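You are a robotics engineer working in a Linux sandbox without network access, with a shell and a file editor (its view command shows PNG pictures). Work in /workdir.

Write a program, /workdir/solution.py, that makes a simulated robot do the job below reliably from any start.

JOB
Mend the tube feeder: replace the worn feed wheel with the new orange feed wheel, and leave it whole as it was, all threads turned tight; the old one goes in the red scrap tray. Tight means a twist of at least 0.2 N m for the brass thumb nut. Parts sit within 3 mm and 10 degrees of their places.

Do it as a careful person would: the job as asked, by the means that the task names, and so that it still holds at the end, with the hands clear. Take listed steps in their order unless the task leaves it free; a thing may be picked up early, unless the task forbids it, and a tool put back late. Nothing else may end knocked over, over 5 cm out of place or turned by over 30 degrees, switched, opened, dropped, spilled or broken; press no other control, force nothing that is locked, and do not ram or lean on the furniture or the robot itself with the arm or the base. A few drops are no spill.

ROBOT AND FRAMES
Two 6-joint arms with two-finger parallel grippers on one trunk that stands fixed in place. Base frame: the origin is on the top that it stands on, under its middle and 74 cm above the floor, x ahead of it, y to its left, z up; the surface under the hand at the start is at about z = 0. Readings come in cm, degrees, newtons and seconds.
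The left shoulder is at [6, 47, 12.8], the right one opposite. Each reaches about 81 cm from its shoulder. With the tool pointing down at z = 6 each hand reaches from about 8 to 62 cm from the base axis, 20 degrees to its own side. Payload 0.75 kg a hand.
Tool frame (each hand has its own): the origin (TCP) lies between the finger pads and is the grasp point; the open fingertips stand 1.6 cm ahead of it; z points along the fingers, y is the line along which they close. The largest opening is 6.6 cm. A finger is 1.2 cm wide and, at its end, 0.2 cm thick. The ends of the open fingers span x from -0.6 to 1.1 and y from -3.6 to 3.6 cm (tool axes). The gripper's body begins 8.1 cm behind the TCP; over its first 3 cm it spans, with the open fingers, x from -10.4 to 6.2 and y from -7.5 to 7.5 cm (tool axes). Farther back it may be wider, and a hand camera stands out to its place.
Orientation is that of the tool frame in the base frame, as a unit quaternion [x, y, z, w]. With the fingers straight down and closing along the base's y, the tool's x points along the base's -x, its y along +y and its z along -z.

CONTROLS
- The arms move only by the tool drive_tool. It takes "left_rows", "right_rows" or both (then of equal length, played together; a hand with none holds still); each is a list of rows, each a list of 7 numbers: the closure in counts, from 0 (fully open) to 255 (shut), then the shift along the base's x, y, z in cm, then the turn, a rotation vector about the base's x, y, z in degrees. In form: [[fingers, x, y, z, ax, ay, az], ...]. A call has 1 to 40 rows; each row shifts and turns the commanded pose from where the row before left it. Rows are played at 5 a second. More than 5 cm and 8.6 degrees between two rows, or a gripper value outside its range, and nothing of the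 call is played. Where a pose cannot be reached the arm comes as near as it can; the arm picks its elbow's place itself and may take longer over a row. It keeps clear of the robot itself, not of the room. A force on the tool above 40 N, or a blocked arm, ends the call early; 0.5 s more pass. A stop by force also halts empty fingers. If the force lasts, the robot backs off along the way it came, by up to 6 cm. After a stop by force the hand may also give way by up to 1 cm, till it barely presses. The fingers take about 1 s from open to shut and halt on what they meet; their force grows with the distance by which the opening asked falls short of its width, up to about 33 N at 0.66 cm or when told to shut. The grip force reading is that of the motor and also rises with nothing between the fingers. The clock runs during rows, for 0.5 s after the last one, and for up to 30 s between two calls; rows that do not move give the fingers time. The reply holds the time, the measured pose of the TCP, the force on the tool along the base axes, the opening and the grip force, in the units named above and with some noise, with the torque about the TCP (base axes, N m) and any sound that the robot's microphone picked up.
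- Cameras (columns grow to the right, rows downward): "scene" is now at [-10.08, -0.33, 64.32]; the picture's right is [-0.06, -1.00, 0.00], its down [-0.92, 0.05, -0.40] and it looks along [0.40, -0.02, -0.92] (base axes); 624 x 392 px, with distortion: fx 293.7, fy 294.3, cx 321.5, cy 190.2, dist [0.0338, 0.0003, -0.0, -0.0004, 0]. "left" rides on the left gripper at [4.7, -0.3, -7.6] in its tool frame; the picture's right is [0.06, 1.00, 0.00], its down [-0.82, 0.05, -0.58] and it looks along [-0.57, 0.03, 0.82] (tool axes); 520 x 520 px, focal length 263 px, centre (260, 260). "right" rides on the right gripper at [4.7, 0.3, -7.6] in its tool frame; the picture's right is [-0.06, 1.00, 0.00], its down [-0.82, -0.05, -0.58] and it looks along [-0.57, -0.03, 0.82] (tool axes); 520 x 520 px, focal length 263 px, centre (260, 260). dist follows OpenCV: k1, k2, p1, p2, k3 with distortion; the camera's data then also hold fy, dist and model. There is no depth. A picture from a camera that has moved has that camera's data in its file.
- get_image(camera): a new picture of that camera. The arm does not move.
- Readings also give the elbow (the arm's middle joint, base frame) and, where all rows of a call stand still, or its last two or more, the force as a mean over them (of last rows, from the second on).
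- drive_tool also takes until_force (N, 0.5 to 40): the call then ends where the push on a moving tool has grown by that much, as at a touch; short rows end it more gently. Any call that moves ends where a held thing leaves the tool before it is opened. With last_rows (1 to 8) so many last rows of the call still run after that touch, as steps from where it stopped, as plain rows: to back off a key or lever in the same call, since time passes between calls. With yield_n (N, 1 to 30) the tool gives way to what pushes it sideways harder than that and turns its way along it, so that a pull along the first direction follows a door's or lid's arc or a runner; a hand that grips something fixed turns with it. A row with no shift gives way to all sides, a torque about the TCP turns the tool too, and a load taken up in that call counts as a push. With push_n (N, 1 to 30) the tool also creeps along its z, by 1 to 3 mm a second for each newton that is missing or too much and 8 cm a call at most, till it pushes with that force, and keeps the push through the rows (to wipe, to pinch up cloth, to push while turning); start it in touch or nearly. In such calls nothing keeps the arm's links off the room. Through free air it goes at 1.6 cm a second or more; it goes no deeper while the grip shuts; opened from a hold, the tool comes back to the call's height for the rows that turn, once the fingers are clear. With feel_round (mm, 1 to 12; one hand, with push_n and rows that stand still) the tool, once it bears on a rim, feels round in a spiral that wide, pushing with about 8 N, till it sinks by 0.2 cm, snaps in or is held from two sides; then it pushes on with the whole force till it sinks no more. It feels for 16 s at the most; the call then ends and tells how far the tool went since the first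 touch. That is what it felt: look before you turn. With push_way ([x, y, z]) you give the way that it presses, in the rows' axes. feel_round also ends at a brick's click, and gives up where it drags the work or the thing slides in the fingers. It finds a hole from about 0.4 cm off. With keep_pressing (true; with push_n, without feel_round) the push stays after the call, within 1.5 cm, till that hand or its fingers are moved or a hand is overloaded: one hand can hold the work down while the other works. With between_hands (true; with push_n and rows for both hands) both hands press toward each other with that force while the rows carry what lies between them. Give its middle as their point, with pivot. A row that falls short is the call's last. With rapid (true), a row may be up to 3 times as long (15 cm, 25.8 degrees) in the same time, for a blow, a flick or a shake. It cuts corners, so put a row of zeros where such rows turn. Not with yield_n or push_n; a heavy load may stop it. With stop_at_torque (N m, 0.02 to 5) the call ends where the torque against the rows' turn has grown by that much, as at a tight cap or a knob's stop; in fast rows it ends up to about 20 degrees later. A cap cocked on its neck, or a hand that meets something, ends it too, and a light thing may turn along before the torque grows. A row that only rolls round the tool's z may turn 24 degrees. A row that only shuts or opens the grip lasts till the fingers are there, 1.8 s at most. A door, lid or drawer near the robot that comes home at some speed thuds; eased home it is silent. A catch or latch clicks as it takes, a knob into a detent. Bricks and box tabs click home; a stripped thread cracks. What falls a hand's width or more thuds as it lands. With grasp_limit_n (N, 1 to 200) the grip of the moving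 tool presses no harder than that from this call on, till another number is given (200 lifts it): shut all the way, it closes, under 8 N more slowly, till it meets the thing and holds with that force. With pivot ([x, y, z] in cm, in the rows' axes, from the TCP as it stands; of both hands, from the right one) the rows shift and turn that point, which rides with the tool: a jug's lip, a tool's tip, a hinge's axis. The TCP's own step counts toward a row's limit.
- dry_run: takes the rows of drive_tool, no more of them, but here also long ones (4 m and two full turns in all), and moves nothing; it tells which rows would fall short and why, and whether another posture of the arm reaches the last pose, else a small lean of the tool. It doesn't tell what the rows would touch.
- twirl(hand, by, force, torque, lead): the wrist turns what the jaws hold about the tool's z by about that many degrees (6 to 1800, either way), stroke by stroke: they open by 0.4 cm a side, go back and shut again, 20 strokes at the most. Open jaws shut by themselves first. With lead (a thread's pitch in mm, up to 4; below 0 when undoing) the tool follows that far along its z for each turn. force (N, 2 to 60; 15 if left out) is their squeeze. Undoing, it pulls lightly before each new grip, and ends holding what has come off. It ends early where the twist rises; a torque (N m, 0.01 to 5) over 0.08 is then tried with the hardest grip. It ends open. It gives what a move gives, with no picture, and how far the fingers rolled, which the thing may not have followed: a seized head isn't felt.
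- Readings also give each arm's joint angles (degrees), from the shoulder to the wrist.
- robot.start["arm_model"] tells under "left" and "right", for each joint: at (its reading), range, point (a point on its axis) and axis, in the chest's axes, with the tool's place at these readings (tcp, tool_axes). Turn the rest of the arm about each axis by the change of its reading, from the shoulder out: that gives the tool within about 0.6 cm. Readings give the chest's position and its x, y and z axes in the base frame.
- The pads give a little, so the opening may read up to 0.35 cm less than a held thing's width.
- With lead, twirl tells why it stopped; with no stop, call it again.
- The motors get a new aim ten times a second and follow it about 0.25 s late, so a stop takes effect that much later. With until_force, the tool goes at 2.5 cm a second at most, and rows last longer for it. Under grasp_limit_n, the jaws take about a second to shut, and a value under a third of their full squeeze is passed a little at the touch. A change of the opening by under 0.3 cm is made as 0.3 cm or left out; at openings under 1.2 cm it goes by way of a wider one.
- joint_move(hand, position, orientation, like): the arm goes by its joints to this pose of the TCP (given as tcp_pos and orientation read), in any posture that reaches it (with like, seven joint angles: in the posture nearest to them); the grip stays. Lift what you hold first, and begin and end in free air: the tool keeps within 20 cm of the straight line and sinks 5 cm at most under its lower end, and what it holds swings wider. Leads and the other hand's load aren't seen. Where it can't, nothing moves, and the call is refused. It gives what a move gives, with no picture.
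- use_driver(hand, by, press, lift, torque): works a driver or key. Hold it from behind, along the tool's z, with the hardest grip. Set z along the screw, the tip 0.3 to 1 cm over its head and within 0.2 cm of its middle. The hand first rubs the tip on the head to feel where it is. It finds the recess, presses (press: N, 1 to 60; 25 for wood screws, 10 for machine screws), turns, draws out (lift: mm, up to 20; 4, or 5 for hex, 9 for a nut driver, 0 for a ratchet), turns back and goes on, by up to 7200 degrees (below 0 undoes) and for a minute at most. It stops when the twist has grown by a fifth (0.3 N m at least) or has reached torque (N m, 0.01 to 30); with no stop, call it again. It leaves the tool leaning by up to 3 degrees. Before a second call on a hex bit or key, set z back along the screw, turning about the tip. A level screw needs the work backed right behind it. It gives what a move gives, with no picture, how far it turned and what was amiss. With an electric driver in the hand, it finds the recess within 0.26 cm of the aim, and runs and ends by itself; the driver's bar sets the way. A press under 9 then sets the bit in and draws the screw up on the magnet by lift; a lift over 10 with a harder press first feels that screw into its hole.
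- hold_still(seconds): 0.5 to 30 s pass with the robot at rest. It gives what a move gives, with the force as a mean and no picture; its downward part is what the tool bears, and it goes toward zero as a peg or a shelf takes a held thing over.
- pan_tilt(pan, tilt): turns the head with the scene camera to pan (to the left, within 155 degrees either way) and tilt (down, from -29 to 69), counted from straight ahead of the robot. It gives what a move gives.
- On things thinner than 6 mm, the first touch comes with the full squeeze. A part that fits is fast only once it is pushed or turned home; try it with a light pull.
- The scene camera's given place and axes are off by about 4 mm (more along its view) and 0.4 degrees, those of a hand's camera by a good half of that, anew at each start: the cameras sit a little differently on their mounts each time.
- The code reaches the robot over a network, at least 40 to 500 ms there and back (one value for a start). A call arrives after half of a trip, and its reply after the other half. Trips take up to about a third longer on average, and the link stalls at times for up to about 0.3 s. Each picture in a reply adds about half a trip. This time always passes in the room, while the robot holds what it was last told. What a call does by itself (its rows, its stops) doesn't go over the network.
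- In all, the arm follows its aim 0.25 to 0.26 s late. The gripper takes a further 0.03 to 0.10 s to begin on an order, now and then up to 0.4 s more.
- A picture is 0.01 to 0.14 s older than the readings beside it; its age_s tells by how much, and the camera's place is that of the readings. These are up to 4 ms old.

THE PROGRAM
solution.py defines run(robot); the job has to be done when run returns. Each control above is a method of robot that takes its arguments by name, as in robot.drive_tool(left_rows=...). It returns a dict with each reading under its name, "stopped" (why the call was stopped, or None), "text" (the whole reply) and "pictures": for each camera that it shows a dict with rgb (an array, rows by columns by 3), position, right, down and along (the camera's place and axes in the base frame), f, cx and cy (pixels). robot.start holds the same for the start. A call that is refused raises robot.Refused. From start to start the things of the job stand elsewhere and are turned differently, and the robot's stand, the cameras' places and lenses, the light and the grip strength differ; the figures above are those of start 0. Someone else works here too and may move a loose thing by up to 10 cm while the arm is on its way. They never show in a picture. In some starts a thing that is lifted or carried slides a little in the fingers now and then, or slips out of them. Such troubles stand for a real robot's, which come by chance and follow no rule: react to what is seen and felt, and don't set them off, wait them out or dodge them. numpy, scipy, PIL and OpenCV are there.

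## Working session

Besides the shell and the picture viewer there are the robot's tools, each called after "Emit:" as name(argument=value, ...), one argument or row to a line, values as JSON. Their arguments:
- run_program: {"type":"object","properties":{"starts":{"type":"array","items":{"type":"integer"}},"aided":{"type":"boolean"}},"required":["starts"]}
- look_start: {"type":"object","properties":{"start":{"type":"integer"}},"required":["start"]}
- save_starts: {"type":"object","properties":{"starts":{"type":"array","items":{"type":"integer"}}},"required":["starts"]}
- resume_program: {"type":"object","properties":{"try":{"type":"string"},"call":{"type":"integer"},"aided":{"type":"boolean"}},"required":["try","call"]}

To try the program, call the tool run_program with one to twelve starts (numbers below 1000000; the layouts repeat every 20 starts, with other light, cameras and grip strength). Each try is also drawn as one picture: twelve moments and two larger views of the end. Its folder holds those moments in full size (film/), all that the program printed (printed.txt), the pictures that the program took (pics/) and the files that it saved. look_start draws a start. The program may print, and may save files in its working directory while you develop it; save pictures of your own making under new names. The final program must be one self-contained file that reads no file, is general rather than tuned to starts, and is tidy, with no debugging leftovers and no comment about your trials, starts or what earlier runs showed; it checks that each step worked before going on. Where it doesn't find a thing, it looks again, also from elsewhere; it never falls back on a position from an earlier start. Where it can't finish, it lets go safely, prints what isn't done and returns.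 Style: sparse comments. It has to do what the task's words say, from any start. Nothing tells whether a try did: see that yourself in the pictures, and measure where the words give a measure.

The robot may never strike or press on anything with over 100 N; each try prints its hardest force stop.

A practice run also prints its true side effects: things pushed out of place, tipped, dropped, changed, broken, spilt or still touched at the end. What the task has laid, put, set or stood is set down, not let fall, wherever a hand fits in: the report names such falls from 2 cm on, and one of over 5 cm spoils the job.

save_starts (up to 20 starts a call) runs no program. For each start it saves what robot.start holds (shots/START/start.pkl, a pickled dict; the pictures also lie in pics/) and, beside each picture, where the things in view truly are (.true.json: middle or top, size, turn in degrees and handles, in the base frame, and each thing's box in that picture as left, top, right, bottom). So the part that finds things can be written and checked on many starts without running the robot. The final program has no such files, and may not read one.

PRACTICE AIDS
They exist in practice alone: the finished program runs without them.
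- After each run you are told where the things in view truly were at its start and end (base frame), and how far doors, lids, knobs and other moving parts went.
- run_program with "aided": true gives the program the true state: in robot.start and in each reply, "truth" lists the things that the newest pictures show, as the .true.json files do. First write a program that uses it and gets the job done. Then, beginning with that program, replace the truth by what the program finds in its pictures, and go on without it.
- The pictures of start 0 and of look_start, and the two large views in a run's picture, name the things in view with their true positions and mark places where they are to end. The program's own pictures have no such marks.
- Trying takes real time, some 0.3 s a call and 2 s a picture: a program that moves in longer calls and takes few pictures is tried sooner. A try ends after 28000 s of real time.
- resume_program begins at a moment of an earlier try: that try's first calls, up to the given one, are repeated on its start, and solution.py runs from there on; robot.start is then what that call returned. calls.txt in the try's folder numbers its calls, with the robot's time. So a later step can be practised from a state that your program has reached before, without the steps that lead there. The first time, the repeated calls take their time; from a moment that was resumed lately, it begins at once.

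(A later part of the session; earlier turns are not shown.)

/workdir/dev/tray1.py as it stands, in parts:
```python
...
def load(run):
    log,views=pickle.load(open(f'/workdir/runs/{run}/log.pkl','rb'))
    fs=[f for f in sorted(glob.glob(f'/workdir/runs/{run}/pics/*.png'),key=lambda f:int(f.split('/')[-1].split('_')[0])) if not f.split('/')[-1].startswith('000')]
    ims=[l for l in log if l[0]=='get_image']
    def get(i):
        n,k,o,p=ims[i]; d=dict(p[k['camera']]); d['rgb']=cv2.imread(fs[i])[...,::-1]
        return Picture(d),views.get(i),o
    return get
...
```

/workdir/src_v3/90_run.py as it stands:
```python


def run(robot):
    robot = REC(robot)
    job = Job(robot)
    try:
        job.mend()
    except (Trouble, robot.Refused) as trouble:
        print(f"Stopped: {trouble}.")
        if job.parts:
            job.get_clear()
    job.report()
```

```bash
cd /workdir; cat src/40_arm.py; ls runs | tail -15; cat runs/040_start102/printed.txt
```

```text
# ---------------------------------------------------------------- one arm

class Trouble(Exception):
    """A step can't be done."""


class Slipped(Trouble):
    """The held part has left the fingers."""


class Cornered(Trouble):
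    """The fingers find no room round the part."""


class Hopeless(Trouble):
    """Trying again won't help."""


def counts(width):
    return int(round(np.interp(width, (0, 1.0, 1.9, 3.0, 4.0, 5.0, 6.6), (255, 220, 180, 140, 100, 60, 0))))


class Arm:
    """Moves by true poses: joint offsets are learnt from pictures, sag and friction are fed forward."""

    PLAY = np.array([0.24, 0.62, 0.38, 0.08, 0.04, 0.22])
    REACH, STEP = 59.8, 2.5

    def __init__(self, robot, side):
        self.robot, self.side = robot, side
        self.sign = 1 if side == "left" else -1
        self.chain = Chain(robot.start, side)
        self.grip = 0
        self.error = np.zeros(12)
        self.local = np.square([0.3, 0.3, 0.2, 0.4, 0.4, 0.4])
        self.doubt = np.diag(np.r_[np.square([1.5, 0.6, 0.8, 3, 3, 3]), self.local])
        self.mount = self.part = self.way_in = None
        self.rest = upright((20, 35 * self.sign, 26), 0)
        self.take(robot.start)
        self.last_seen = self.read
        self.slack, self.sag = np.zeros(6), np.array([0, -0.5, -0.75, 0, 0, 0])
        self.aim = self.chain.forward(self.q + self.sag)[0]
        if norm(turn_of(self.aim[:3, :3] @ DOWN.T)) < 3:
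            self.aim[:3, :3] = DOWN
        self.sag = self.chain.solve(self.aim, self.q)[0] - self.q

    def take(self, reply):
        side = self.side
        self.read = pose(reply[side + "_tcp_pos"], Rotation.from_quat(reply[side + "_orientation"]).as_matrix())
        self.q = self.chain.solve(self.read, np.array(reply[side + "_joint angles"])[self.chain.used])[0]
        self.width = reply[side + "_gripper_width"]
        self.drag, self.push = norm(reply[side + "_force"][:2]), reply[side + "_force"][2]
        self.twist = -float(np.dot(reply[side + "_torque"], self.read[:3, 2]))

    def touches(self):
        return abs(self.push) > 6.5 or self.drag > 14

    def true_at(self, q):
        return moved(self.chain.forward(q + self.error[:6])[0], self.error[6:])

    @property
    def tool(self):
        return self.true_at(self.q)

    def bearing(self, p):
        return np.degrees(np.arctan2(*(p - self.chain.shoulder)[1::-1]))

    def heading(self, T):
        """The tool's yaw, counted within the wrist's range."""
        middle = self.bearing(T[:3, 3])
        return middle + wrap(yaw_of(T) - middle)

    @property
    def yaw(self):
        return self.heading(self.tool)

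    def stretch(self, T):
        return norm(apply(T, (0, 0, -20)) - self.chain.shoulder)

    def within(self, T):
        """The pose, drawn toward the shoulder as far as it needs to be reached."""
        way = (self.chain.shoulder - T[:3, 3]) * (1, 1, 0)
        while self.stretch(T) > self.REACH:
            T = pose(0.2 * way / norm(way)) @ T
        return T

    def aloft(self, T, z):
        """A pose at that height over T; a tool that leans far is upright there."""
        S = raised(T, z - T[2, 3])
        return self.within(upright(S[:3, 3], yaw_of(T)) if lean_of(T) > 25 and z > T[2, 3] + 4 else S)

    def joints_for(self, T, near):
        q, ok = self.chain.solve(moved(T, -self.error[6:]), near + self.error[:6])
        q = q - self.error[:6]
        return q, ok and bool(((q > self.chain.limits[:, 0] + 1) & (q < self.chain.limits[:, 1] - 1)).all())

    def learn(self, seen, noise):
        """Take in a tool pose seen in a picture, with its covariance."""
        step = gap_between(self.last_seen, self.read)
        travel = norm(step[:3]) + norm(step[3:]) / 20
        self.last_seen = self.read
        self.doubt[6:, 6:] += np.diag(self.local) * min(0.002 + travel / 100, 0.3)
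        H = np.hstack([self.chain.forward(self.q)[1], np.eye(6)])
        K = self.doubt @ H.T @ np.linalg.inv(H @ self.doubt @ H.T + noise)
        start = self.error.copy()
        for _ in range(3):
            self.error = start + K @ (gap_between(self.tool, seen) + H @ (self.error - start))
        self.doubt = self.doubt - K @ H @ self.doubt

    def send(self, rows, free=False, **options):
        """Play rows and keep track of the commanded pose; returns why they were cut short, if they were."""
        before, stopped = self.q, None
        for i in range(0, len(rows), 40):
            part = [[int(row[0]), *map(float, row[1:])] for row in rows[i:i + 40]]
            reply = self.robot.drive_tool(**{self.side + "_rows": part}, **options)
            self.take(reply)
            self.grip = part[-1][0]
            for row in part:
                self.aim = moved(self.aim, np.array(row[1:]))
            stopped = reply["stopped"] or ("out of reach" if "out of reach" in reply["text"] else None)
            if stopped:
                self.aim = self.chain.forward(self.q + self.sag)[0]
                break
        lag, step = self.chain.solve(self.aim, self.q)[0] - self.q, self.q - before
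        self.slack = np.clip(lag - self.sag, -self.PLAY, self.PLAY)
        if free and not stopped and not self.touches():
            self.slack += 0.7 * (np.sign(self.slack) * self.PLAY - self.slack) * (step * np.sign(self.slack) > 0.1)
            self.sag = lag - self.slack
        if stopped and "left the tool" in stopped:
            raise Slipped("it slipped out of the fingers")
        return stopped

    def jaw_rows(self, width):
        return [[counts(width), 0, 0, 0, 0, 0, 0]]

    def roll_rows(self, width, by, rise=0.0):
        """Rows that turn the wrist's last joint alone."""
        n = int(abs(by) / 23.5) + 1
        return [[counts(width), *(-self.aim[:3, 2] * rise / n), *(-self.aim[:3, 2] * by / n)]] * n

    def rise_rows(self, width, by):
        n = int(abs(by) / 0.5) + 1
        return [[counts(width), *(-self.aim[:3, 2] * by / n), 0, 0, 0]] * n

    def jaws(self, width):
        self.send(self.jaw_rows(width) * 2)

    def between(self, A, B, step):
        spin = self.heading(B) - self.heading(A)
        gap = gap_between(moved(A, np.r_[0, 0, 0, spin * Z]), B)
        n = int(max(norm(gap[:3]) / step, (abs(spin) + norm(gap[3:])) / 7.5)) + 1
        return [moved(moved(A, np.r_[0, 0, 0, spin * s * Z]), gap * s) for s in np.arange(1, n + 1) / n]

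    def commands(self, goals, step=STEP):
        """The poses to ask for, so as to go along straight lines through true poses; None where out of reach."""
        path, q = [], self.q
        for A, B in zip([self.tool, *goals], goals):
            for T in self.between(A, B, step):
                q, ok = self.joints_for(T, q)
                if not ok:
                    return None
                path.append(q)
            path.append(q)
        q, slack, poses = self.q, self.slack, []
        for i, goal in enumerate(path):
            ahead = path[min(i + 2, len(path) - 1)] - q
            slack = slack + (np.sign(ahead) * self.PLAY - slack) * np.clip(np.abs(ahead) / 0.06, 0, 1)
            poses.append(self.chain.forward(goal + self.sag + slack)[0])
            q = goal
        return poses

    def can(self, *goals):
        poses = self.commands(goals)
        if poses is None:
            return False
        poses = poses[::-(len(poses) // 40 + 1)][::-1]
        rows = [[self.grip, *map(float, gap_between(A, B))] for A, B in zip([self.aim] + poses, poses)]
        try:
            return "every row is in reach" in self.robot.dry_run(**{self.side + "_rows": rows})["text"]
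        except self.robot.Refused:
            return False

    def glide(self, *goals, step=STEP, free=True):
        poses = self.commands(goals, step)
        if poses is None:
            raise Trouble(f"the {self.side} arm can't reach {goals[-1][:3, 3].round(1)}")
        rows = []
        for A, B in zip([self.aim] + poses, poses):
            gap = gap_between(A, B)
            parts = int(max(norm(gap[:3]) / 4.8, norm(gap[3:]) / 8.4)) + 1
            rows += [[self.grip, *(gap / parts)]] * parts
        stopped = self.send(rows, free)
        if stopped:
            raise Trouble(f"the {self.side} arm was stopped: {stopped}")

    def settle(self, goal, near=0.06, height=0.15, tries=6, free=True):
        for _ in range(tries):
            gap = gap_between(self.tool, goal)
            if norm(gap[:2]) < near and abs(gap[2]) < height and norm(gap[3:]) < 0.8:
                return
            if self.push > 6.5:
                goal, gap[2] = raised(goal, max(-gap[2], 0) + 0.15), height
            self.glide(raised(goal, -gap[2]) if abs(gap[2]) < 0.7 * height else goal, step=0.8, free=free)

    def lower(self, goal, beyond=0.5, step=0.4, force=7):
        """Go down toward goal till the tool bears on something; returns how far over the goal it rests."""
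        asked = self.tool[2, 3] - goal[2, 3]
        while asked > -beyond:
            asked = max(asked - step, -beyond)
            self.glide(raised(goal, asked), step=0.3, free=False)
            left = self.tool[2, 3] - goal[2, 3]
            say("  lower", round(asked, 2), round(left, 2), self.push, gap_between(goal, self.tool)[:2])
            if left - asked > 0.6 or left - asked > 0.25 and self.push > force:
                break
        return self.tool[2, 3] - goal[2, 3]

    def relax(self):
        self.glide(self.tool, free=False)

    def comes_up(self):
        """Pull lightly on what the fingers hold, and go back if it stays."""
        start, asked = self.tool[2, 3], 0.0
        for by in [0.8] + [0.3] * 8:
            self.send(self.rise_rows(0, by) + self.jaw_rows(0))
            asked += by
            say("  pull", round(asked, 2), round(self.tool[2, 3] - start, 2), self.push, self.width)
            if self.tool[2, 3] - start > 0.55:
                return True
            if self.push < -16:
                break
        self.send(self.rise_rows(0, -min(asked, 1.2)))
        return False

    def grips(self, width):
        return abs(self.width - width + 0.1) < 0.4

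    def picture(self):
        pic = Picture(self.robot.get_image(camera=self.side)["pictures"][self.side])
        if self.mount is None:
            given = inv(self.read) @ pic.given
            fit = fit_edges(pic, inv(given), lambda eye: finger_edges(self.width), (8, 5, 3, 2, 1, 0.7),
                            (0.2, 0.2, 0.25, 0.15, 0.15, 0.15), pose(given[:3, 3]))
            say("mount", self.side, round(fit.share, 2), gap_between(given, inv(fit.pose)))
            if fit.share < 0.5:
                raise Trouble(f"the {self.side} camera doesn't show the fingers clearly")
            self.mount = inv(fit.pose)
        mask_fingers(pic, self.mount, self.width)
        return pic
038_start8
038_start9
039_start5
040_start100
040_start101
040_start102
040_start103
040_start104
040_start105
040_start106
040_start107
040_start108
040_start109
040_start110
040_start111
Trying the right thumb nut again: it slipped out of the fingers.
Trying the right thumb nut again: it slipped out of the fingers.
Trying the right thumb nut again: it slipped out of the fingers.
Trying the right thumb nut again: it slipped out of the fingers.
Trying the right thumb nut again: the right thumb nut doesn't turn.
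Trying the right thumb nut again: it slipped out of the fingers.
Trying the right thumb nut again: it slipped out of the fingers.
Trying the right thumb nut again: it slipped out of the fingers.
Trying the right thumb nut again: it slipped out of the fingers.
Trying the right thumb nut again: it slipped out of the fingers.
Trying the right thumb nut again: it slipped out of the fingers.
Trying the right thumb nut again: the right arm was stopped: stopped in row 6 (right hand): the arm was blocked (hand on something outside); the commanded pose is now the measured one.
Trying the right thumb nut again: it slipped out of the fingers.
Stopped: the right thumb nut didn't get to its place.
Not done: the left thumb nut is not fitted.
Not done: the right thumb nut is not fitted.
The job is not done.
```

```bash
cd /workdir; ls runs/040_start102; sed -n 435,480p runs/040_start102/calls.txt | cut -c1-260; cat dev/rec.py; cat dev/t_check.py; cat dev/t_resume.py; cat build.sh
```

```text
calls.txt
film
film.png
pics
printed.txt
solution.py
435 740.3 s drive_tool
436 745.0 s drive_tool
437 746.2 s drive_tool
438 750.0 s drive_tool
439 753.9 s drive_tool
440 755.1 s drive_tool
441 759.5 s drive_tool
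442 763.5 s drive_tool
443 764.8 s drive_tool
444 768.7 s drive_tool
445 772.5 s drive_tool
446 773.8 s drive_tool
447 777.8 s drive_tool
448 782.1 s drive_tool
449 787.0 s drive_tool
450 791.7 s drive_tool
451 793.0 s drive_tool
452 797.0 s drive_tool
453 801.8 s drive_tool
454 803.0 s drive_tool
455 806.2 s drive_tool
456 808.0 s drive_tool
457 808.4 s get_image
458 809.9 s drive_tool
459 811.1 s drive_tool
460 812.2 s drive_tool
461 814.9 s drive_tool
462 817.4 s drive_tool
463 818.6 s drive_tool
464 819.9 s drive_tool
465 821.5 s drive_tool
466 822.0 s dry_run
467 828.4 s drive_tool
468 828.8 s get_image
469 829.6 s dry_run
470 830.8 s drive_tool
471 831.3 s dry_run
472 836.4 s drive_tool
473 836.7 s get_image
474 838.2 s drive_tool
475 838.5 s get_image
476 840.3 s drive_tool
477 841.6 s drive_tool
478 842.8 s drive_tool
479 843.2 s get_image
480 845.0 s drive_tool


import pickle, time, traceback
_R=[None]
class REC:
    def __init__(self, robot):
        self._r=robot; self.start=robot.start; self.Refused=robot.Refused; self.log=[]; self.f=open('log.txt','w'); self.truth=robot.start.get('truth'); _R[0]=self; self.t=0; self.t0=time.time(); self.pics=0
    def __getattr__(self,name):
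        fn=getattr(self._r,name)
        def call(**k):
            o=fn(**k); self.log.append((name,k,{a:b for a,b in o.items() if a!='pictures'},{c:{a:b for a,b in p.items() if a!='rgb'} for c,p in o.get('pictures',{}).items()}))
            self.t=o.get('time_s',self.t)
            if name=='get_image': self.truth=o.get('truth'); self.pics+=1
            if o.get('stopped'): say(name,'STOPPED',o['stopped'])
            if name=='drive_tool':
                x=' | '.join(l for l in o['text'].split('\n') if not l.startswith(('left_','right_','chest','head','time_s','truth'))).split('left joints allow')[0].split('right joints allow')[0]
                if any(w in x for w in ('sound','heard','thud','click','crack','short','reach','slid','slip')): say('TEXT',x[:400])
            return o
        return call
def say(*a):
    r=_R[0]
    with np.printoptions(precision=2,suppress=True,linewidth=250): print(f'[{len(r.log)} p{r.pics-1}]',*a,file=r.f,flush=True)
def TRUTH():
    return ' '.join('%s%s/%s/%s'%({'orange feed wheel':'O','worn feed wheel':'W','bearing bridge':'B','brass thumb nut':'N','black spacer':'S','red scrap tray':'T'}.get(t['name'],'X'),str(t['centre']).replace(' ',''),round(t['yaw']),t['tilt']) for t in _R[0].truth or [] if t['name'] not in ('leaflet','scrap'))
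def CLOCK(): return f'robot {_R[0].t:.0f}s real {time.time()-_R[0].t0:.0f}s'
_run=run
_spot=Bench.look
def _look(self,arm,wide=False):
    out=_spot(self,arm,wide); _R[0].__dict__.setdefault('views',{})[_R[0].pics-1]=dict(side=arm.side,mount=arm.mount,tool=arm.tool,width=arm.width,feeder=self.feeder,leaflet=self.leaflet,head=self.head,held=arm.part and arm.part.name,parts=[(p.name,p.where,p.place,p.held) for p in self.parts+[self.tray]])
    return out
Bench.look=_look
def run(robot):
    try: _run(robot)
    except Exception: say(traceback.format_exc()); print(traceback.format_exc())
    finally:
        say('END',CLOCK()); pickle.dump((_R[0].log,_R[0].__dict__.get('views')),open('log.pkl','wb'))


def mend(self):
    R = self.robot
    self.get_ready()
    for part in self.parts[:2]:
        arm, held = self.choose_grasp(part, "table")
        home = self.home(part); middle = arm.bearing(home[:3, 3])
        def nut():
            R.get_image(camera=arm.side)
            return [(t['centre'][2], round(t['yaw'])) for t in R.truth if 'nut' in t['name'] and abs(t['centre'][1] - home[1, 3]) < 2]
        self.go_to(arm, raised(home, headroom(part, "feeder")) @ inv(held), NUT_GAP)
        self.track(arm)
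        arm.settle(upright(home[:3, 3] + 1.25 * Z, arm.yaw), 0.15, 0.2); self.track(arm)
        print(part.name, "before", nut())
        for stroke in range(3):
            arm.send(arm.jaw_rows(NUT_GAP) + arm.roll_rows(NUT_GAP, middle + 48 - arm.yaw))
            self.track(arm)
            arm.settle(upright(home[:3, 3] + 1.05 * Z, arm.yaw), 0.1)
            arm.send(arm.roll_rows(NUT_GAP, -8)); free = arm.twist
            arm.jaws(0); out = []
            for _ in range(6):
                arm.send(arm.roll_rows(0, -5) + arm.jaw_rows(0) * 2); out.append((round(arm.twist - free, 2), nut()[0][1]))
            print("  free", round(free, 2), out)
        arm.jaws(NUT_GAP); arm.glide(arm.within(raised(arm.tool, 2.5)), step=0.8)
    self.park(*self.arms)
Job.mend = mend; Job.report = lambda self: None
_init = REC.__init__
def init(self, robot):
    _init(self, robot)
    if "arm_model" not in self.start:
        self.start = {**pickle.load(open('/workdir/shots/18/start.pkl', 'rb')), **self.start}
REC.__init__ = init

_fe = feeder_edges
def mend(self):
    global feeder_edges
    for arm in self.arms:
        arm.glide(raised(arm.rest, 1), arm.rest)
    feeder_edges = lambda eye, good, parts: _fe(eye, good, parts[3:])
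    self.robot.pan_tilt(pan=0, tilt=63)
    assert self.find_feeder()
    feeder_edges = _fe
    a, b, bridge, spacer, worn, new = self.parts
    for p in (a, b): p.where, p.place, p.handled = "unseen", None, True
    bridge.where, bridge.handled, bridge.place = "lost", True, None
    if LATE:
        self.parts.remove(worn); new.where, new.place = "feeder", self.home(new)
    self.take_stock()
    for arm in self.arms:
        self.gauge(arm); self.park(arm)
    try:
        self.bring(bridge, "feeder"); print("OK")
    finally:
        self.get_clear()
Job.mend = mend; Job.report = lambda self: None
LATE = False
_init = REC.__init__
def init(self, robot):
    _init(self, robot)
    if "arm_model" not in self.start:
        self.start = {**pickle.load(open('/workdir/shots/18/start.pkl', 'rb')), **self.start}
REC.__init__ = init
#!/bin/bash
cd /workdir; cat src/[0-9]*.py "$@" > solution.py; python3 -m py_compile solution.py
```

```bash
cd /workdir; ./build.sh dev/rec.py; sed -n 1,12p src/90_run.py; tail -22 src/90_run.py; cat runs/040_start105/printed.txt
```

```text
def run(robot):
    robot = REC(robot)
    job = Job(robot)
    try:
        job.mend()
    except Exception as trouble:
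        print(f"Stopped: {trouble}.")
        say(traceback.format_exc())
        if job.parts:
            job.get_clear()


def run(robot):
    robot = REC(robot)
    job = Job(robot)
    try:
        job.mend()
    except Exception as trouble:
        print(f"Stopped: {trouble}.")
        say(traceback.format_exc())
        if job.parts:
            job.get_clear()
    job.report()
Trying the bridge again: it slipped out of the fingers.
Trying the bridge again: the right arm was stopped: stopped in row 13 (right hand): the force on the tool passed its limit at 40 N (the readings are from after the stop); the commanded pose is now the measured one.
The feeder is mended.
```

Emit:
run_program(
  starts=[102,105],
)

```text
start 102: the program ran to its end; ended at 2472 s after 1471 calls; force stops 5, the hardest at 52 N; side effects: none; picture: runs/041_start102/film.png
truly, at the start (base frame, cm): orange feed wheel middle [10.1, 21.9, 1.0], turned 2.0 degrees; orange feed wheel middle [13.0, -2.3, 6.6], turned -90.0 degrees; bearing bridge middle [13.0, 0.0, 9.8], turned -90.0 degrees; brass thumb nut middle [13.0, 8.0, 11.3], turned -90.0 degrees; brass thumb nut middle [13.0, -8.0, 11.3], turned -90.0 degrees; worn feed wheel middle [13.0, 2.3, 6.6], turned -90.0 degrees; scrap top [15.0, -27.0, 0.4], turned -90.0 degrees; leaflet middle [46.8, -11.6, 13.3], turned -103.0 degrees; red scrap tray middle [15.0, -27.0, 1.5], turned -90.0 degrees
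truly, at the end (base frame, cm): orange feed wheel middle [13.0, 2.3, 6.6], turned -30.0 degrees; orange feed wheel middle [13.0, -2.3, 6.6], turned -90.0 degrees; bearing bridge middle [13.0, 0.0, 9.8], turned -89.0 degrees; brass thumb nut middle [24.7, 8.1, 1.0], turned 8.0 degrees; brass thumb nut middle [13.0, -8.0, 11.5], turned 61.0 degrees; worn feed wheel middle [15.7, -27.2, 1.4], turned -120.0 degrees; scrap top [15.8, -27.3, 0.4], turned -90.0 degrees; red scrap tray middle [15.8, -27.3, 1.5], turned -90.0 degrees; leaflet middle [46.8, -11.6, 13.3], turned -103.0 degrees
Trying the right thumb nut again: it slipped out of the fingers.
Trying the right thumb nut again: the right thumb nut doesn't turn.
Trying the right thumb nut again: it slipped out of the fingers.
Trying the right thumb nut again: it slipped out of the fingers.
Trying the right thumb nut again: it slipped out of the fingers.
Trying the right thumb nut again: it slipped out of the fingers.
Trying the right thumb nut again: it slipped out of the fingers.
Trying the right thumb nut again: it slipped out of the fingers.
Trying the right thumb nut again: the right arm was stopped: stopped in row 5 (right hand): the force on the tool passed its limit at 43 N (the readings are from after the stop); the commanded pose is now the measured one.
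Trying the right thumb nut again: it slipped out of the fingers.
Trying the right thumb nut again: it slipped out of the fingers.
Trying the right thumb nut again: the right thumb nut has slid in the fingers.
Trying the right thumb nut again: the right arm was stopped: stopped in row 3 (right hand): the force on the tool passed its limit at 40 N (the readings are from after the stop); the commanded pose is now the measured one.
Trying the right thumb nut again: the right thumb nut has slid in the fingers.
Trying the right thumb nut again: it slipped out of the fingers.
Stopped: the right thumb nut didn't get to its place.
Not done: the left thumb nut is not fitted.
Not done: the right thumb nut is not fitted.
The job is not done.

start 105: the program ran to its end; ended at 1105 s after 677 calls; force stops 0; side effects: none; picture: runs/041_start105/film.png
truly, at the start (base frame, cm): orange feed wheel middle [16.9, 3.9, 1.0], turned 175.0 degrees; orange feed wheel middle [28.0, -7.3, 6.6], turned -90.0 degrees; bearing bridge middle [28.0, -5.0, 9.8], turned -90.0 degrees; brass thumb nut middle [28.0, 3.0, 11.3], turned -90.0 degrees; brass thumb nut middle [28.0, -13.0, 11.3], turned -90.0 degrees; worn feed wheel middle [28.0, -2.7, 6.6], turned -90.0 degrees; scrap top [30.0, -32.0, 0.4], turned -90.0 degrees; red scrap tray middle [30.0, -32.0, 1.5], turned -90.0 degrees; leaflet middle [54.8, -18.7, 13.3], turned -91.0 degrees
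truly, at the end (base frame, cm): orange feed wheel middle [28.0, -2.7, 6.6], turned 89.0 degrees; orange feed wheel middle [28.0, -7.3, 6.6], turned -90.0 degrees; bearing bridge middle [28.0, -5.0, 9.8], turned -90.0 degrees; brass thumb nut middle [28.0, 3.0, 11.3], turned 65.0 degrees; brass thumb nut middle [28.0, -13.0, 11.3], turned 46.0 degrees; worn feed wheel middle [30.1, -32.0, 1.4], turned -150.0 degrees; scrap top [30.0, -32.0, 0.4], turned -90.0 degrees; red scrap tray middle [30.0, -32.0, 1.5], turned -90.0 degrees; leaflet middle [54.8, -18.7, 13.3], turned -91.0 degrees
The feeder is mended.
```

```bash
cd /workdir; cp final_v6.py solution.py; L=runs/041_start102/log.txt; grep -n "TROUBLE" $L | cut -c1-160 | head -20; n=$(grep -n "TROUBLE" $L | head -1 | cut -d: -f1); sed -n "$((n-45)),$((n+50))p" $L | cut -c1-260
```

```text
114:[116 p20] TROUBLE it slipped out of the fingers 
146:[148 p25] TROUBLE the right thumb nut doesn't turn 
176:[175 p29] TROUBLE it slipped out of the fingers 
206:[200 p33] TROUBLE it slipped out of the fingers 
979:[743 p145] TROUBLE it slipped out of the fingers 
1048:[836 p154] TROUBLE it slipped out of the fingers 
1072:[854 p158] TROUBLE it slipped out of the fingers 
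1096:[876 p162] TROUBLE it slipped out of the fingers 
1125:[902 p166] TROUBLE the right arm was stopped: stopped in row 5 (right hand): the force on the tool passed its limit at 43 N (the readings are from after th
1149:[920 p170] TROUBLE it slipped out of the fingers 
1179:[961 p174] TROUBLE it slipped out of the fingers 
1324:[1092 p199] TROUBLE the right thumb nut has slid in the fingers 
1351:[1106 p202] TROUBLE the right arm was stopped: stopped in row 3 (right hand): the force on the tool passed its limit at 40 N (the readings are from after t
1529:[1231 p230] TROUBLE the right thumb nut has slid in the fingers 
1742:[1469 p263] TROUBLE it slipped out of the fingers 
[83 p12]   pull 1.1 0.68 -2.9 2.67
[85 p13] held left thumb nut 0.82 58 [0.   0.02 1.51] change [ 0.    0.02  0.26  0.14 -0.5  -0.  ] 2.67
[85 p13] look left True 0.88 149 [-0.03  0.06  0.06  0.14 -0.17  0.14] at [-0.06  8.46 15.39] 70 
[86 p13] lay spot left thumb nut 1.5 [24.  8.  1.] tilt 0 yaw -60 lean 1
[87 p13] travel left [23.99  7.98  7.01] -60 via [12.4  8.4 15.4] [20.4  8.1 15.4] [20.4  8.1  7. ] [24.  8.  7.]
[89 p14] held left thumb nut 0.84 58 [0.   0.01 1.51] change [ 0.   -0.   -0.   -0.67 -0.52 -0.01] 2.67
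[89 p14] look left True 0.99 97 [ 0.07  0.44  0.22 -0.97  0.09  0.16] at [11.64  8.69  7.05] -59 
[89 p14] bare 1.0
[91 p15] held left thumb nut 0.82 58 [0.   0.01 1.51] change [ 0.    0.   -0.    0.78  0.28  0.01] 2.67
[91 p15] look left True 1.0 42 [ 0.1   0.01 -0.03 -0.03  0.61 -0.12] at [11.63  8.09  3.62] -60 
[92 p15]   lower 0.83 0.87 2.1 [0.22 0.09]
[93 p15]   lower 0.53 0.65 0.8 [0.26 0.03]
[94 p15]   lower 0.23 0.3 1.4 [0.25 0.04]
[95 p15]   lower -0.07 0.04 4.4 [0.21 0.09]
[96 p15]   lower -0.37 0.04 10.7 [0.21 0.09]
[100 p16] look left True 1.0 71 [ 0.    0.08  0.02 -0.39 -0.18  0.13] at [11.84  8.09  5.58] -60 
[100 p16]   find brass 1.0 0.78 83 [24.18  8.14  1.1 ] -0.0
[100 p16]   find brass 1.0 0.78 83 [24.18  8.14  1.1 ] -59.7
[100 p16] note left thumb nut table 0.0 [24.18  8.14  1.1 ] -60 0
[100 p16] ==== bring right thumb nut feeder -> table robot 193s real 211s
[101 p16] travel left [20. 35. 26.] 0 via [24.3  8.  26. ] [20. 35. 26.]
[103 p17]   find brass 1.0 0.78 86 [24.11  8.15  0.94] 0.0
[103 p17]   find brass 1.0 0.78 86 [24.1   8.14  0.95] -59.7
[103 p17] stock left thumb nut 1.5 [24.11  8.15  0.94] -60
[103 p17]   find orange 1.0 0.9 145 [ 9.41 21.91  0.91] -25.2
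[103 p17]   find orange 1.0 0.9 145 [ 9.41 21.91  0.91] -25.3
[103 p17] stock new wheel 1.5 [ 9.41 21.91  0.91] -25
[103 p17]   find red 0.85 0.72 90 [ 14.42 -26.91   1.61] 1.0
[103 p17]   find red 0.33 0.04 5 [ 14.21 -19.76   1.47] 80.9
[103 p17]   find red 0.29 0.09 11 [  7.09 -25.05   1.52] 84.4
[103 p17]   find red 0.52 0.46 57 [ 15.32 -27.93   1.56] 90.3
[103 p17]   find red 0.32 0.18 22 [ 14.49 -19.79   1.53] 178.4
[103 p17]   find red 0.29 0.04 4 [  7.1  -24.99   1.52] 163.2
[103 p17]   find red 0.85 0.72 91 [ 14.4  -26.88   1.65] 1.0
[103 p17] stock scrap tray 12 [ 14.4  -26.88   1.65] 1
[103 p17] stock unseen []
[104 p17] grasp right thumb nut right 1.9 yaw 0 lean 0 tool lean 0
[106 p17] travel right [12.48 -8.03 14.45] 0 via [ 19.7 -35.4  26.2] [12.5 -8.  26.2]
[108 p18] look right True 0.94 340 [-0.1  -0.07  0.03 -0.14 -0.03 -0.05] at [-0.07 -8.2  14.4 ] 1 
[108 p18] spot right thumb nut 0.75 79 [ 0.06  0.01 -0.08  0.01  0.01  0.  ]
[111 p19] look right True 0.93 371 [-0.02 -0.04  0.08 -0.05 -0.09 -0.08] at [ 0.14 -8.09 14.63] 1 
[111 p19] spot right thumb nut 0.76 81 [ 0.05  0.01 -0.1  -0.    0.    0.  ]
[113 p20] look right True 0.9 307 [ 0.03 -0.03 -0.   -0.02  0.11 -0.  ] at [ 0.04 -7.95 13.07] 0 
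[113 p20] spot right thumb nut 0.7 75 [ 0.02  0.01 -0.05 -0.11  0.01  0.  ]
[116 p20] drive_tool STOPPED stopped in row 5 (right hand): the held thing left the tool; the commanded pose is now the measured one
[116 p20] TROUBLE it slipped out of the fingers 
[116 p20] ==== bring right thumb nut pin -> table robot 220s real 239s
[118 p20] travel right [ 20. -35.  26.] 0 via [14.9 -8.  26. ] [ 20. -35.  26.]
[120 p21]   find brass 1.0 0.78 86 [24.11  8.14  0.95] 0.0
[120 p21]   find brass 1.0 0.78 86 [24.1   8.14  0.95] -59.7
[120 p21] stock left thumb nut 1.5 [24.11  8.14  0.95] -60
[120 p21]   find orange 1.0 0.9 145 [ 9.41 21.91  0.91] -25.3
[120 p21]   find orange 1.0 0.9 144 [ 9.41 21.91  0.91] -25.3
[120 p21] stock new wheel 1.5 [ 9.41 21.91  0.91] -25
[120 p21]   find red 0.88 0.72 90 [ 14.42 -26.91   1.61] 0.9
[120 p21]   find red 0.27 0.12 14 [ 15.05 -19.81   1.51] 93.7
[120 p21]   find red 0.29 0.09 11 [  7.09 -25.03   1.52] 84.1
[120 p21]   find red 0.54 0.46 58 [ 15.32 -27.93   1.56] 90.2
[120 p21]   find red 0.33 0.19 24 [ 14.51 -19.79   1.53] 178.2
[120 p21]   find red 0.29 0.04 4 [  7.09 -25.02   1.52] 163.1
[120 p21]   find red 0.88 0.72 91 [ 14.39 -26.88   1.66] 0.9
[120 p21] stock scrap tray 12 [ 14.39 -26.88   1.66] 1
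[120 p21] stock unseen []
[121 p21] grasp right thumb nut right 2.3 yaw 180 lean 0 tool lean 0
[123 p21] travel right [12.48 -8.03 14.45] 180 via [ 19.7 -35.3  26.3] [12.5 -8.  26.3]
[125 p22] look right False 0.49 147 [ 0.18  0.38  0.27 -3.58 -1.48  0.06] at [ 0.1  -7.53 14.6 ] 181 
[126 p23] look right True 0.9 266 [ 0.54 -0.5  -0.03 -0.37  0.04 -0.07] at [ 0.46 -8.4  14.3 ] 181 
[126 p23] spot right thumb nut 0.7 75 [-0.18  0.12 -0.19  0.17 -0.13  0.  ]
[128 p24] look right True 0.9 285 [ 0.1  -0.04  0.03 -0.1   0.07 -0.  ] at [-0.04 -7.91 14.23] 181 
[128 p24] spot right thumb nut 0.76 81 [-0.14  0.05 -0.22  0.29  0.26  0.  ]
[130 p25] look right True 0.87 233 [ 0.06 -0.07 -0.01 -0.    0.13 -0.01] at [-0.06 -7.92 12.86] 180 
[130 p25] spot right thumb nut 0.74 79 [-0.13  0.04 -0.19  0.13  0.21 -0.  ]
[136 p25] undo [0.66 0.27 1.41] 2.58 -0.05989966689007372
[137 p25]   pull 0.8 -0.0 -11.1 2.58
[138 p25]   pull 1.1 -0.0 -15.4 2.58
[139 p25]   pull 1.4 0.01 -19.7 2.58
[148 p25] undo [-2.32  0.42  1.29] 0.0 -0.0699720193066784
[148 p25] TROUBLE the right thumb nut doesn't turn 
[148 p25] ==== bring right thumb nut pin -> table robot 282s real 332s
[150 p25] travel right [ 20. -35.  26.] 0 via [ 9.4 -7.3 26. ] [ 20. -35.  26.]
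[153 p26]   find brass 1.0 0.78 86 [24.11  8.15  0.95] 0.0
[153 p26]   find brass 1.0 0.78 86 [24.1   8.14  0.95] -59.7
[153 p26] stock left thumb nut 1.5 [24.1   8.14  0.95] -60
[153 p26]   find orange 1.0 0.9 144 [ 9.41 21.91  0.91] -25.4
[153 p26]   find orange 1.0 0.9 143 [ 9.4  21.91  0.92] -25.5
[153 p26] stock new wheel 1.5 [ 9.41 21.91  0.91] -25
[153 p26]   find red 0.87 0.72 90 [ 14.42 -26.91   1.61] 0.9
[153 p26]   find red 0.28 0.1 12 [ 15.07 -19.82   1.52] 92.9
[153 p26]   find red 0.29 0.08 10 [  7.1  -25.     1.52] 83.8
[153 p26]   find red 0.55 0.46 58 [ 15.32 -27.93   1.56] 90.2
[153 p26]   find red 0.33 0.19 23 [ 14.52 -19.79   1.53] 178.1
[153 p26]   find red 0.29 0.04 4 [  7.09 -25.02   1.52] 163.3
[153 p26]   find red 0.87 0.73 91 [ 14.4  -26.88   1.65] 0.9
[153 p26] stock scrap tray 12 [ 14.4  -26.88   1.65] 1
[153 p26] stock unseen []
[154 p26] grasp right thumb nut right 2.9 yaw 30 lean 0 tool lean 0
```

```bash
cd /workdir; cat > /tmp/a.py <<'E'
import pickle,numpy as np,sys
np.set_printoptions(precision=2,suppress=True,linewidth=220)
log,views=pickle.load(open(sys.argv[1]+'/log.pkl','rb'))
for i in range(int(sys.argv[2]),int(sys.argv[3])):
    name,k,o,p=log[i]
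    if name!='drive_tool': print(i+1,name); continue
    side='right' if 'right_rows' in k else 'left'
    rows=np.array(k[side+'_rows'])
    print(i+1,side,len(rows),'grip',rows[[0,-1],0],'sum',rows[:,1:].sum(0),'tcp',o[side+'_tcp_pos'],'F',o[side+'_force'],'w',o[side+'_gripper_width'],'q',o[side+'_joint angles'],o['stopped'])
    if len(sys.argv)>4: print('     ',' | '.join(l for l in o['text'].split('\n') if not l.startswith(('left_','right_','chest','head','time_s','truth')))[:600])
E
python3 /tmp/a.py runs/041_start102 110 150 1 | cut -c1-420; ls -d runs/*_start{2,22,42,62,82}
```

```text
111 get_image
112 right 3 grip [88. 88.] sum [-0.13 -0.21 -2.71 -2.09  0.63 -0.09] tcp [13.52, -8.51, 12.53] F [0.0, 0.9, 2.1] w 4.3 q [78.7, 9.6, 0.0, 97.6, 0.4, 73.7, 78.0] None
      right joints allow a turn about the tool's z of: [90.0, -250.0]
113 get_image
114 right 4 grip [100. 100.] sum [  0.     0.     0.    -0.44  -0.22 -69.9 ] tcp [13.58, -8.59, 12.36] F [1.1, 1.5, 1.0] w 4.0 q [78.8, 9.6, 0.0, 98.0, 0.2, 73.3, 147.6] None
      right joints allow a turn about the tool's z of: [20.0, -320.0]
115 right 2 grip [100. 100.] sum [ 0.07 -0.06 -0.19  0.73 -0.33  0.42] tcp [13.62, -8.58, 11.88] F [1.3, 3.4, 1.5] w 4.0 q [78.8, 9.6, 0.0, 98.9, 0.1, 72.0, 148.0] None
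      right joints allow a turn about the tool's z of: [20.0, -320.0]
116 right 14 grip [255. 255.] sum [  0.    -0.     0.1    0.18  -2.86 299.85] tcp [16.02, -8.73, 12.02] F [-0.7, -0.9, -1.3] w 0.0 q [76.1, 9.6, 0.0, 98.7, -1.6, 71.1, 67.8] stopped in row 5 (right hand): the held thing left the tool; the commanded pose is now the measured one
      right joints allow a turn about the tool's z of: [100.0, -240.0] | stopped in row 5 (right hand): the held thing left the tool; the commanded pose is now the measured one
117 right 2 grip [198. 198.] sum [0. 0. 0. 0. 0. 0.] tcp [15.98, -8.64, 12.02] F [-0.1, 1.5, 0.1] w 1.5 q [76.0, 9.6, 0.0, 98.7, -1.3, 71.0, 67.8] None
      right joints allow a turn about the tool's z of: [100.0, -240.0]
118 dry_run
119 right 21 grip [198. 198.] sum [  3.84 -27.44  13.2   -0.63   1.67  -8.66] tcp [19.89, -35.89, 25.78] F [2.4, 2.3, 2.9] w 1.5 q [38.4, -34.2, 0.0, 115.0, 0.2, 99.0, 38.5] None
      right joints allow a turn about the tool's z of: [130.0, -210.0]
120 get_image
121 dry_run
122 right 2 grip [88. 88.] sum [0. 0. 0. 0. 0. 0.] tcp [19.87, -35.9, 25.75] F [1.3, 2.2, 1.0] w 4.3 q [38.4, -34.2, 0.0, 115.0, 0.2, 98.9, 38.5] None
      right joints allow a turn about the tool's z of: [130.0, -210.0]
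123 dry_run
124 right 34 grip [88. 88.] sum [ -6.5   27.56 -11.94  -0.73  -3.6  181.03] tcp [13.41, -8.46, 13.79] F [0.3, 1.7, 3.0] w 4.3 q [79.1, 8.8, 0.0, 96.2, 0.0, 75.6, -101.6] None
      right joints allow a turn about the tool's z of: [270.0, -70.0]
125 get_image
126 get_image
127 right 2 grip [88. 88.] sum [-0.66  0.86  0.35  0.95  0.14 -0.22] tcp [12.9, -7.99, 13.69] F [-1.8, -5.4, -1.9] w 4.3 q [79.9, 9.5, 0.0, 95.5, 0.1, 75.5, -100.9] None
      right joints allow a turn about the tool's z of: [270.0, -70.0]
128 get_image
129 right 3 grip [88. 88.] sum [ 0.26 -0.43 -1.8  -0.55  0.24 -0.59] tcp [12.87, -7.95, 12.35] F [0.2, 0.6, 1.7] w 4.3 q [79.8, 10.2, 0.0, 97.1, 0.5, 73.1, -100.8] None
      right joints allow a turn about the tool's z of: [270.0, -70.0]
130 get_image
131 right 12 grip [100. 100.] sum [   0.      0.      0.     -2.67    1.47 -249.52] tcp [12.92, -7.91, 12.15] F [1.1, 2.4, 2.5] w 4.0 q [79.6, 10.3, 0.0, 97.4, 0.7, 72.6, 147.9] None
      right joints allow a turn about the tool's z of: [20.0, -320.0]
132 right 2 grip [100. 100.] sum [-0.3  -0.01  0.31  1.21 -0.49  1.13] tcp [12.91, -7.93, 12.11] F [0.3, 6.5, 2.6] w 4.0 q [79.7, 9.8, 0.0, 98.1, 0.6, 71.6, 148.3] None
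      right joints allow a turn about the tool's z of: [20.0, -320.0]
133 right 2 grip [100. 100.] sum [ 0.04  0.27 -0.67 -1.14 -0.14  0.81] tcp [12.91, -7.93, 12.11] F [-0.8, -5.6, 4.5] w 3.99 q [79.9, 10.0, 0.0, 97.9, 0.1, 72.0, 148.2] None
      right joints allow a turn about the tool's z of: [20.0, -320.0]
134 right 2 grip [100. 100.] sum [ 0.22 -0.51 -0.62 -1.16  0.41 -0.55] tcp [12.92, -7.94, 12.11] F [-0.7, -0.7, 12.8] w 3.98 q [79.8, 10.0, 0.0, 97.9, 0.2, 72.0, 147.7] None
      right joints allow a turn about the tool's z of: [20.0, -320.0]
135 right 2 grip [100. 100.] sum [ 0.07  0.38  0.8   0.75 -0.14 -0.44] tcp [12.92, -7.93, 12.13] F [-1.4, -3.6, 1.7] w 4.0 q [79.8, 10.3, 0.0, 97.5, 0.2, 72.5, 147.7] None
      right joints allow a turn about the tool's z of: [20.0, -320.0]
136 right 14 grip [255. 255.] sum [  0.     0.     0.1    1.52   0.03 298.78] tcp [13.68, -7.82, 12.2] F [2.9, 2.2, 0.3] w 2.58 q [79.1, 10.6, 0.0, 96.9, -0.3, 72.6, -149.6] None
      right joints allow a turn about the tool's z of: [320.0, -20.0]
137 right 3 grip [255. 255.] sum [0.  0.  0.8 0.  0.  0. ] tcp [13.68, -7.81, 12.2] F [2.9, 2.3, -11.1] w 2.58 q [79.0, 10.9, 0.0, 96.4, -0.3, 73.3, -150.0] None
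      right joints allow a turn about the tool's z of: [320.0, -20.0]
138 right 2 grip [255. 255.] sum [0.  0.  0.3 0.  0.  0. ] tcp [13.69, -7.81, 12.2] F [2.3, 4.2, -15.4] w 2.58 q [79.0, 11.1, 0.0, 96.2, -0.3, 73.6, -150.0] None
      right joints allow a turn about the tool's z of: [320.0, -20.0]
139 right 2 grip [255. 255.] sum [0.  0.  0.3 0.  0.  0. ] tcp [13.69, -7.81, 12.21] F [2.6, 5.0, -19.7] w 2.58 q [79.0, 11.2, 0.0, 96.0, -0.3, 73.9, -150.1] None
      right joints allow a turn about the tool's z of: [320.0, -20.0]
140 right 3 grip [255. 255.] sum [-0.01 -0.   -1.2   0.    0.    0.  ] tcp [13.68, -7.81, 12.21] F [4.0, 6.3, 4.7] w 2.58 q [79.1, 11.2, 0.0, 96.1, -0.3, 73.8, -150.1] None
      right joints allow a turn about the tool's z of: [320.0, -20.0]
141 right 14 grip [100. 100.] sum [   0.      0.      0.     -1.52   -0.03 -298.38] tcp [9.97, -7.2, 12.08] F [-11.7, 8.6, 0.1] w 3.87 q [83.1, 10.9, 0.0, 96.8, 2.6, 72.7, 146.4] None
      right joints allow a turn about the tool's z of: [20.0, -320.0]
142 right 5 grip [100. 100.] sum [-0.04 -0.43  0.08  0.63 -0.22  3.9 ] tcp [9.98, -7.36, 12.05] F [-8.8, 12.6, -0.3] w 3.9 q [83.1, 10.4, 0.0, 97.5, 2.5, 72.1, 143.3] None
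      right joints allow a turn about the tool's z of: [30.0, -310.0]
143 right 5 grip [100. 100.] sum [-0.01 -0.03 -0.03 -0.09  0.02 -0.44] tcp [9.97, -7.36, 12.05] F [-10.7, 12.5, -2.6] w 3.92 q [83.1, 10.3, 0.0, 97.7, 2.5, 71.8, 143.4] None
      right joints allow a turn about the tool's z of: [30.0, -320.0]
144 right 5 grip [100. 100.] sum [-0. -0.  0. -0. -0.  0.] tcp [9.97, -7.36, 12.05] F [-10.8, 13.0, -3.2] w 3.93 q [83.1, 10.2, 0.0, 97.7, 2.4, 71.7, 143.5] None
      right joints allow a turn about the tool's z of: [30.0, -320.0]
145 right 5 grip [100. 100.] sum [ 0.03  0.13  0.03  0.12 -0.02 -0.  ] tcp [9.97, -7.36, 12.05] F [-10.0, 10.6, -3.0] w 3.92 q [83.1, 10.2, 0.0, 97.8, 2.4, 71.7, 143.5] None
      right joints allow a turn about the tool's z of: [30.0, -320.0]
146 right 5 grip [100. 100.] sum [-0. -0. -0. -0. -0.  0.] tcp [9.97, -7.36, 12.06] F [-11.2, 11.9, -3.8] w 3.93 q [83.1, 10.1, 0.0, 97.9, 2.4, 71.6, 143.4] None
      right joints allow a turn about the tool's z of: [30.0, -320.0]
147 right 5 grip [100. 100.] sum [ 0.04  0.24 -0.5  -0.6   0.09  0.01] tcp [9.98, -7.35, 12.06] F [-10.7, 2.3, 0.9] w 3.89 q [83.2, 10.2, 0.0, 97.7, 2.3, 71.7, 143.6] None
      right joints allow a turn about the tool's z of: [30.0, -320.0]
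148 right 14 grip [255. 255.] sum [  0.    -0.     0.1    1.04  -0.04 291.96] tcp [10.72, -7.58, 12.08] F [-8.8, 1.2, 2.5] w 0.0 q [82.4, 10.6, 0.0, 97.2, 1.5, 72.8, -146.8] None
      right joints allow a turn about the tool's z of: [320.0, -20.0]
149 right 2 grip [198. 198.] sum [0. 0. 0. 0. 0. 0.] tcp [9.96, -7.27, 12.14] F [-2.9, 3.8, -1.4] w 1.43 q [83.3, 10.5, 0.0, 97.1, 2.2, 72.3, -147.2] None
      right joints allow a turn about the tool's z of: [320.0, -30.0]
150 dry_run
runs/011_start22
runs/012_start22
runs/013_start22
runs/014_start22
runs/015_start22
runs/016_start22
runs/019_start42
runs/021_start62
runs/023_start2
runs/024_start2
runs/025_start2
runs/026_start2
runs/027_start82
runs/031_start2
runs/037_start2
```

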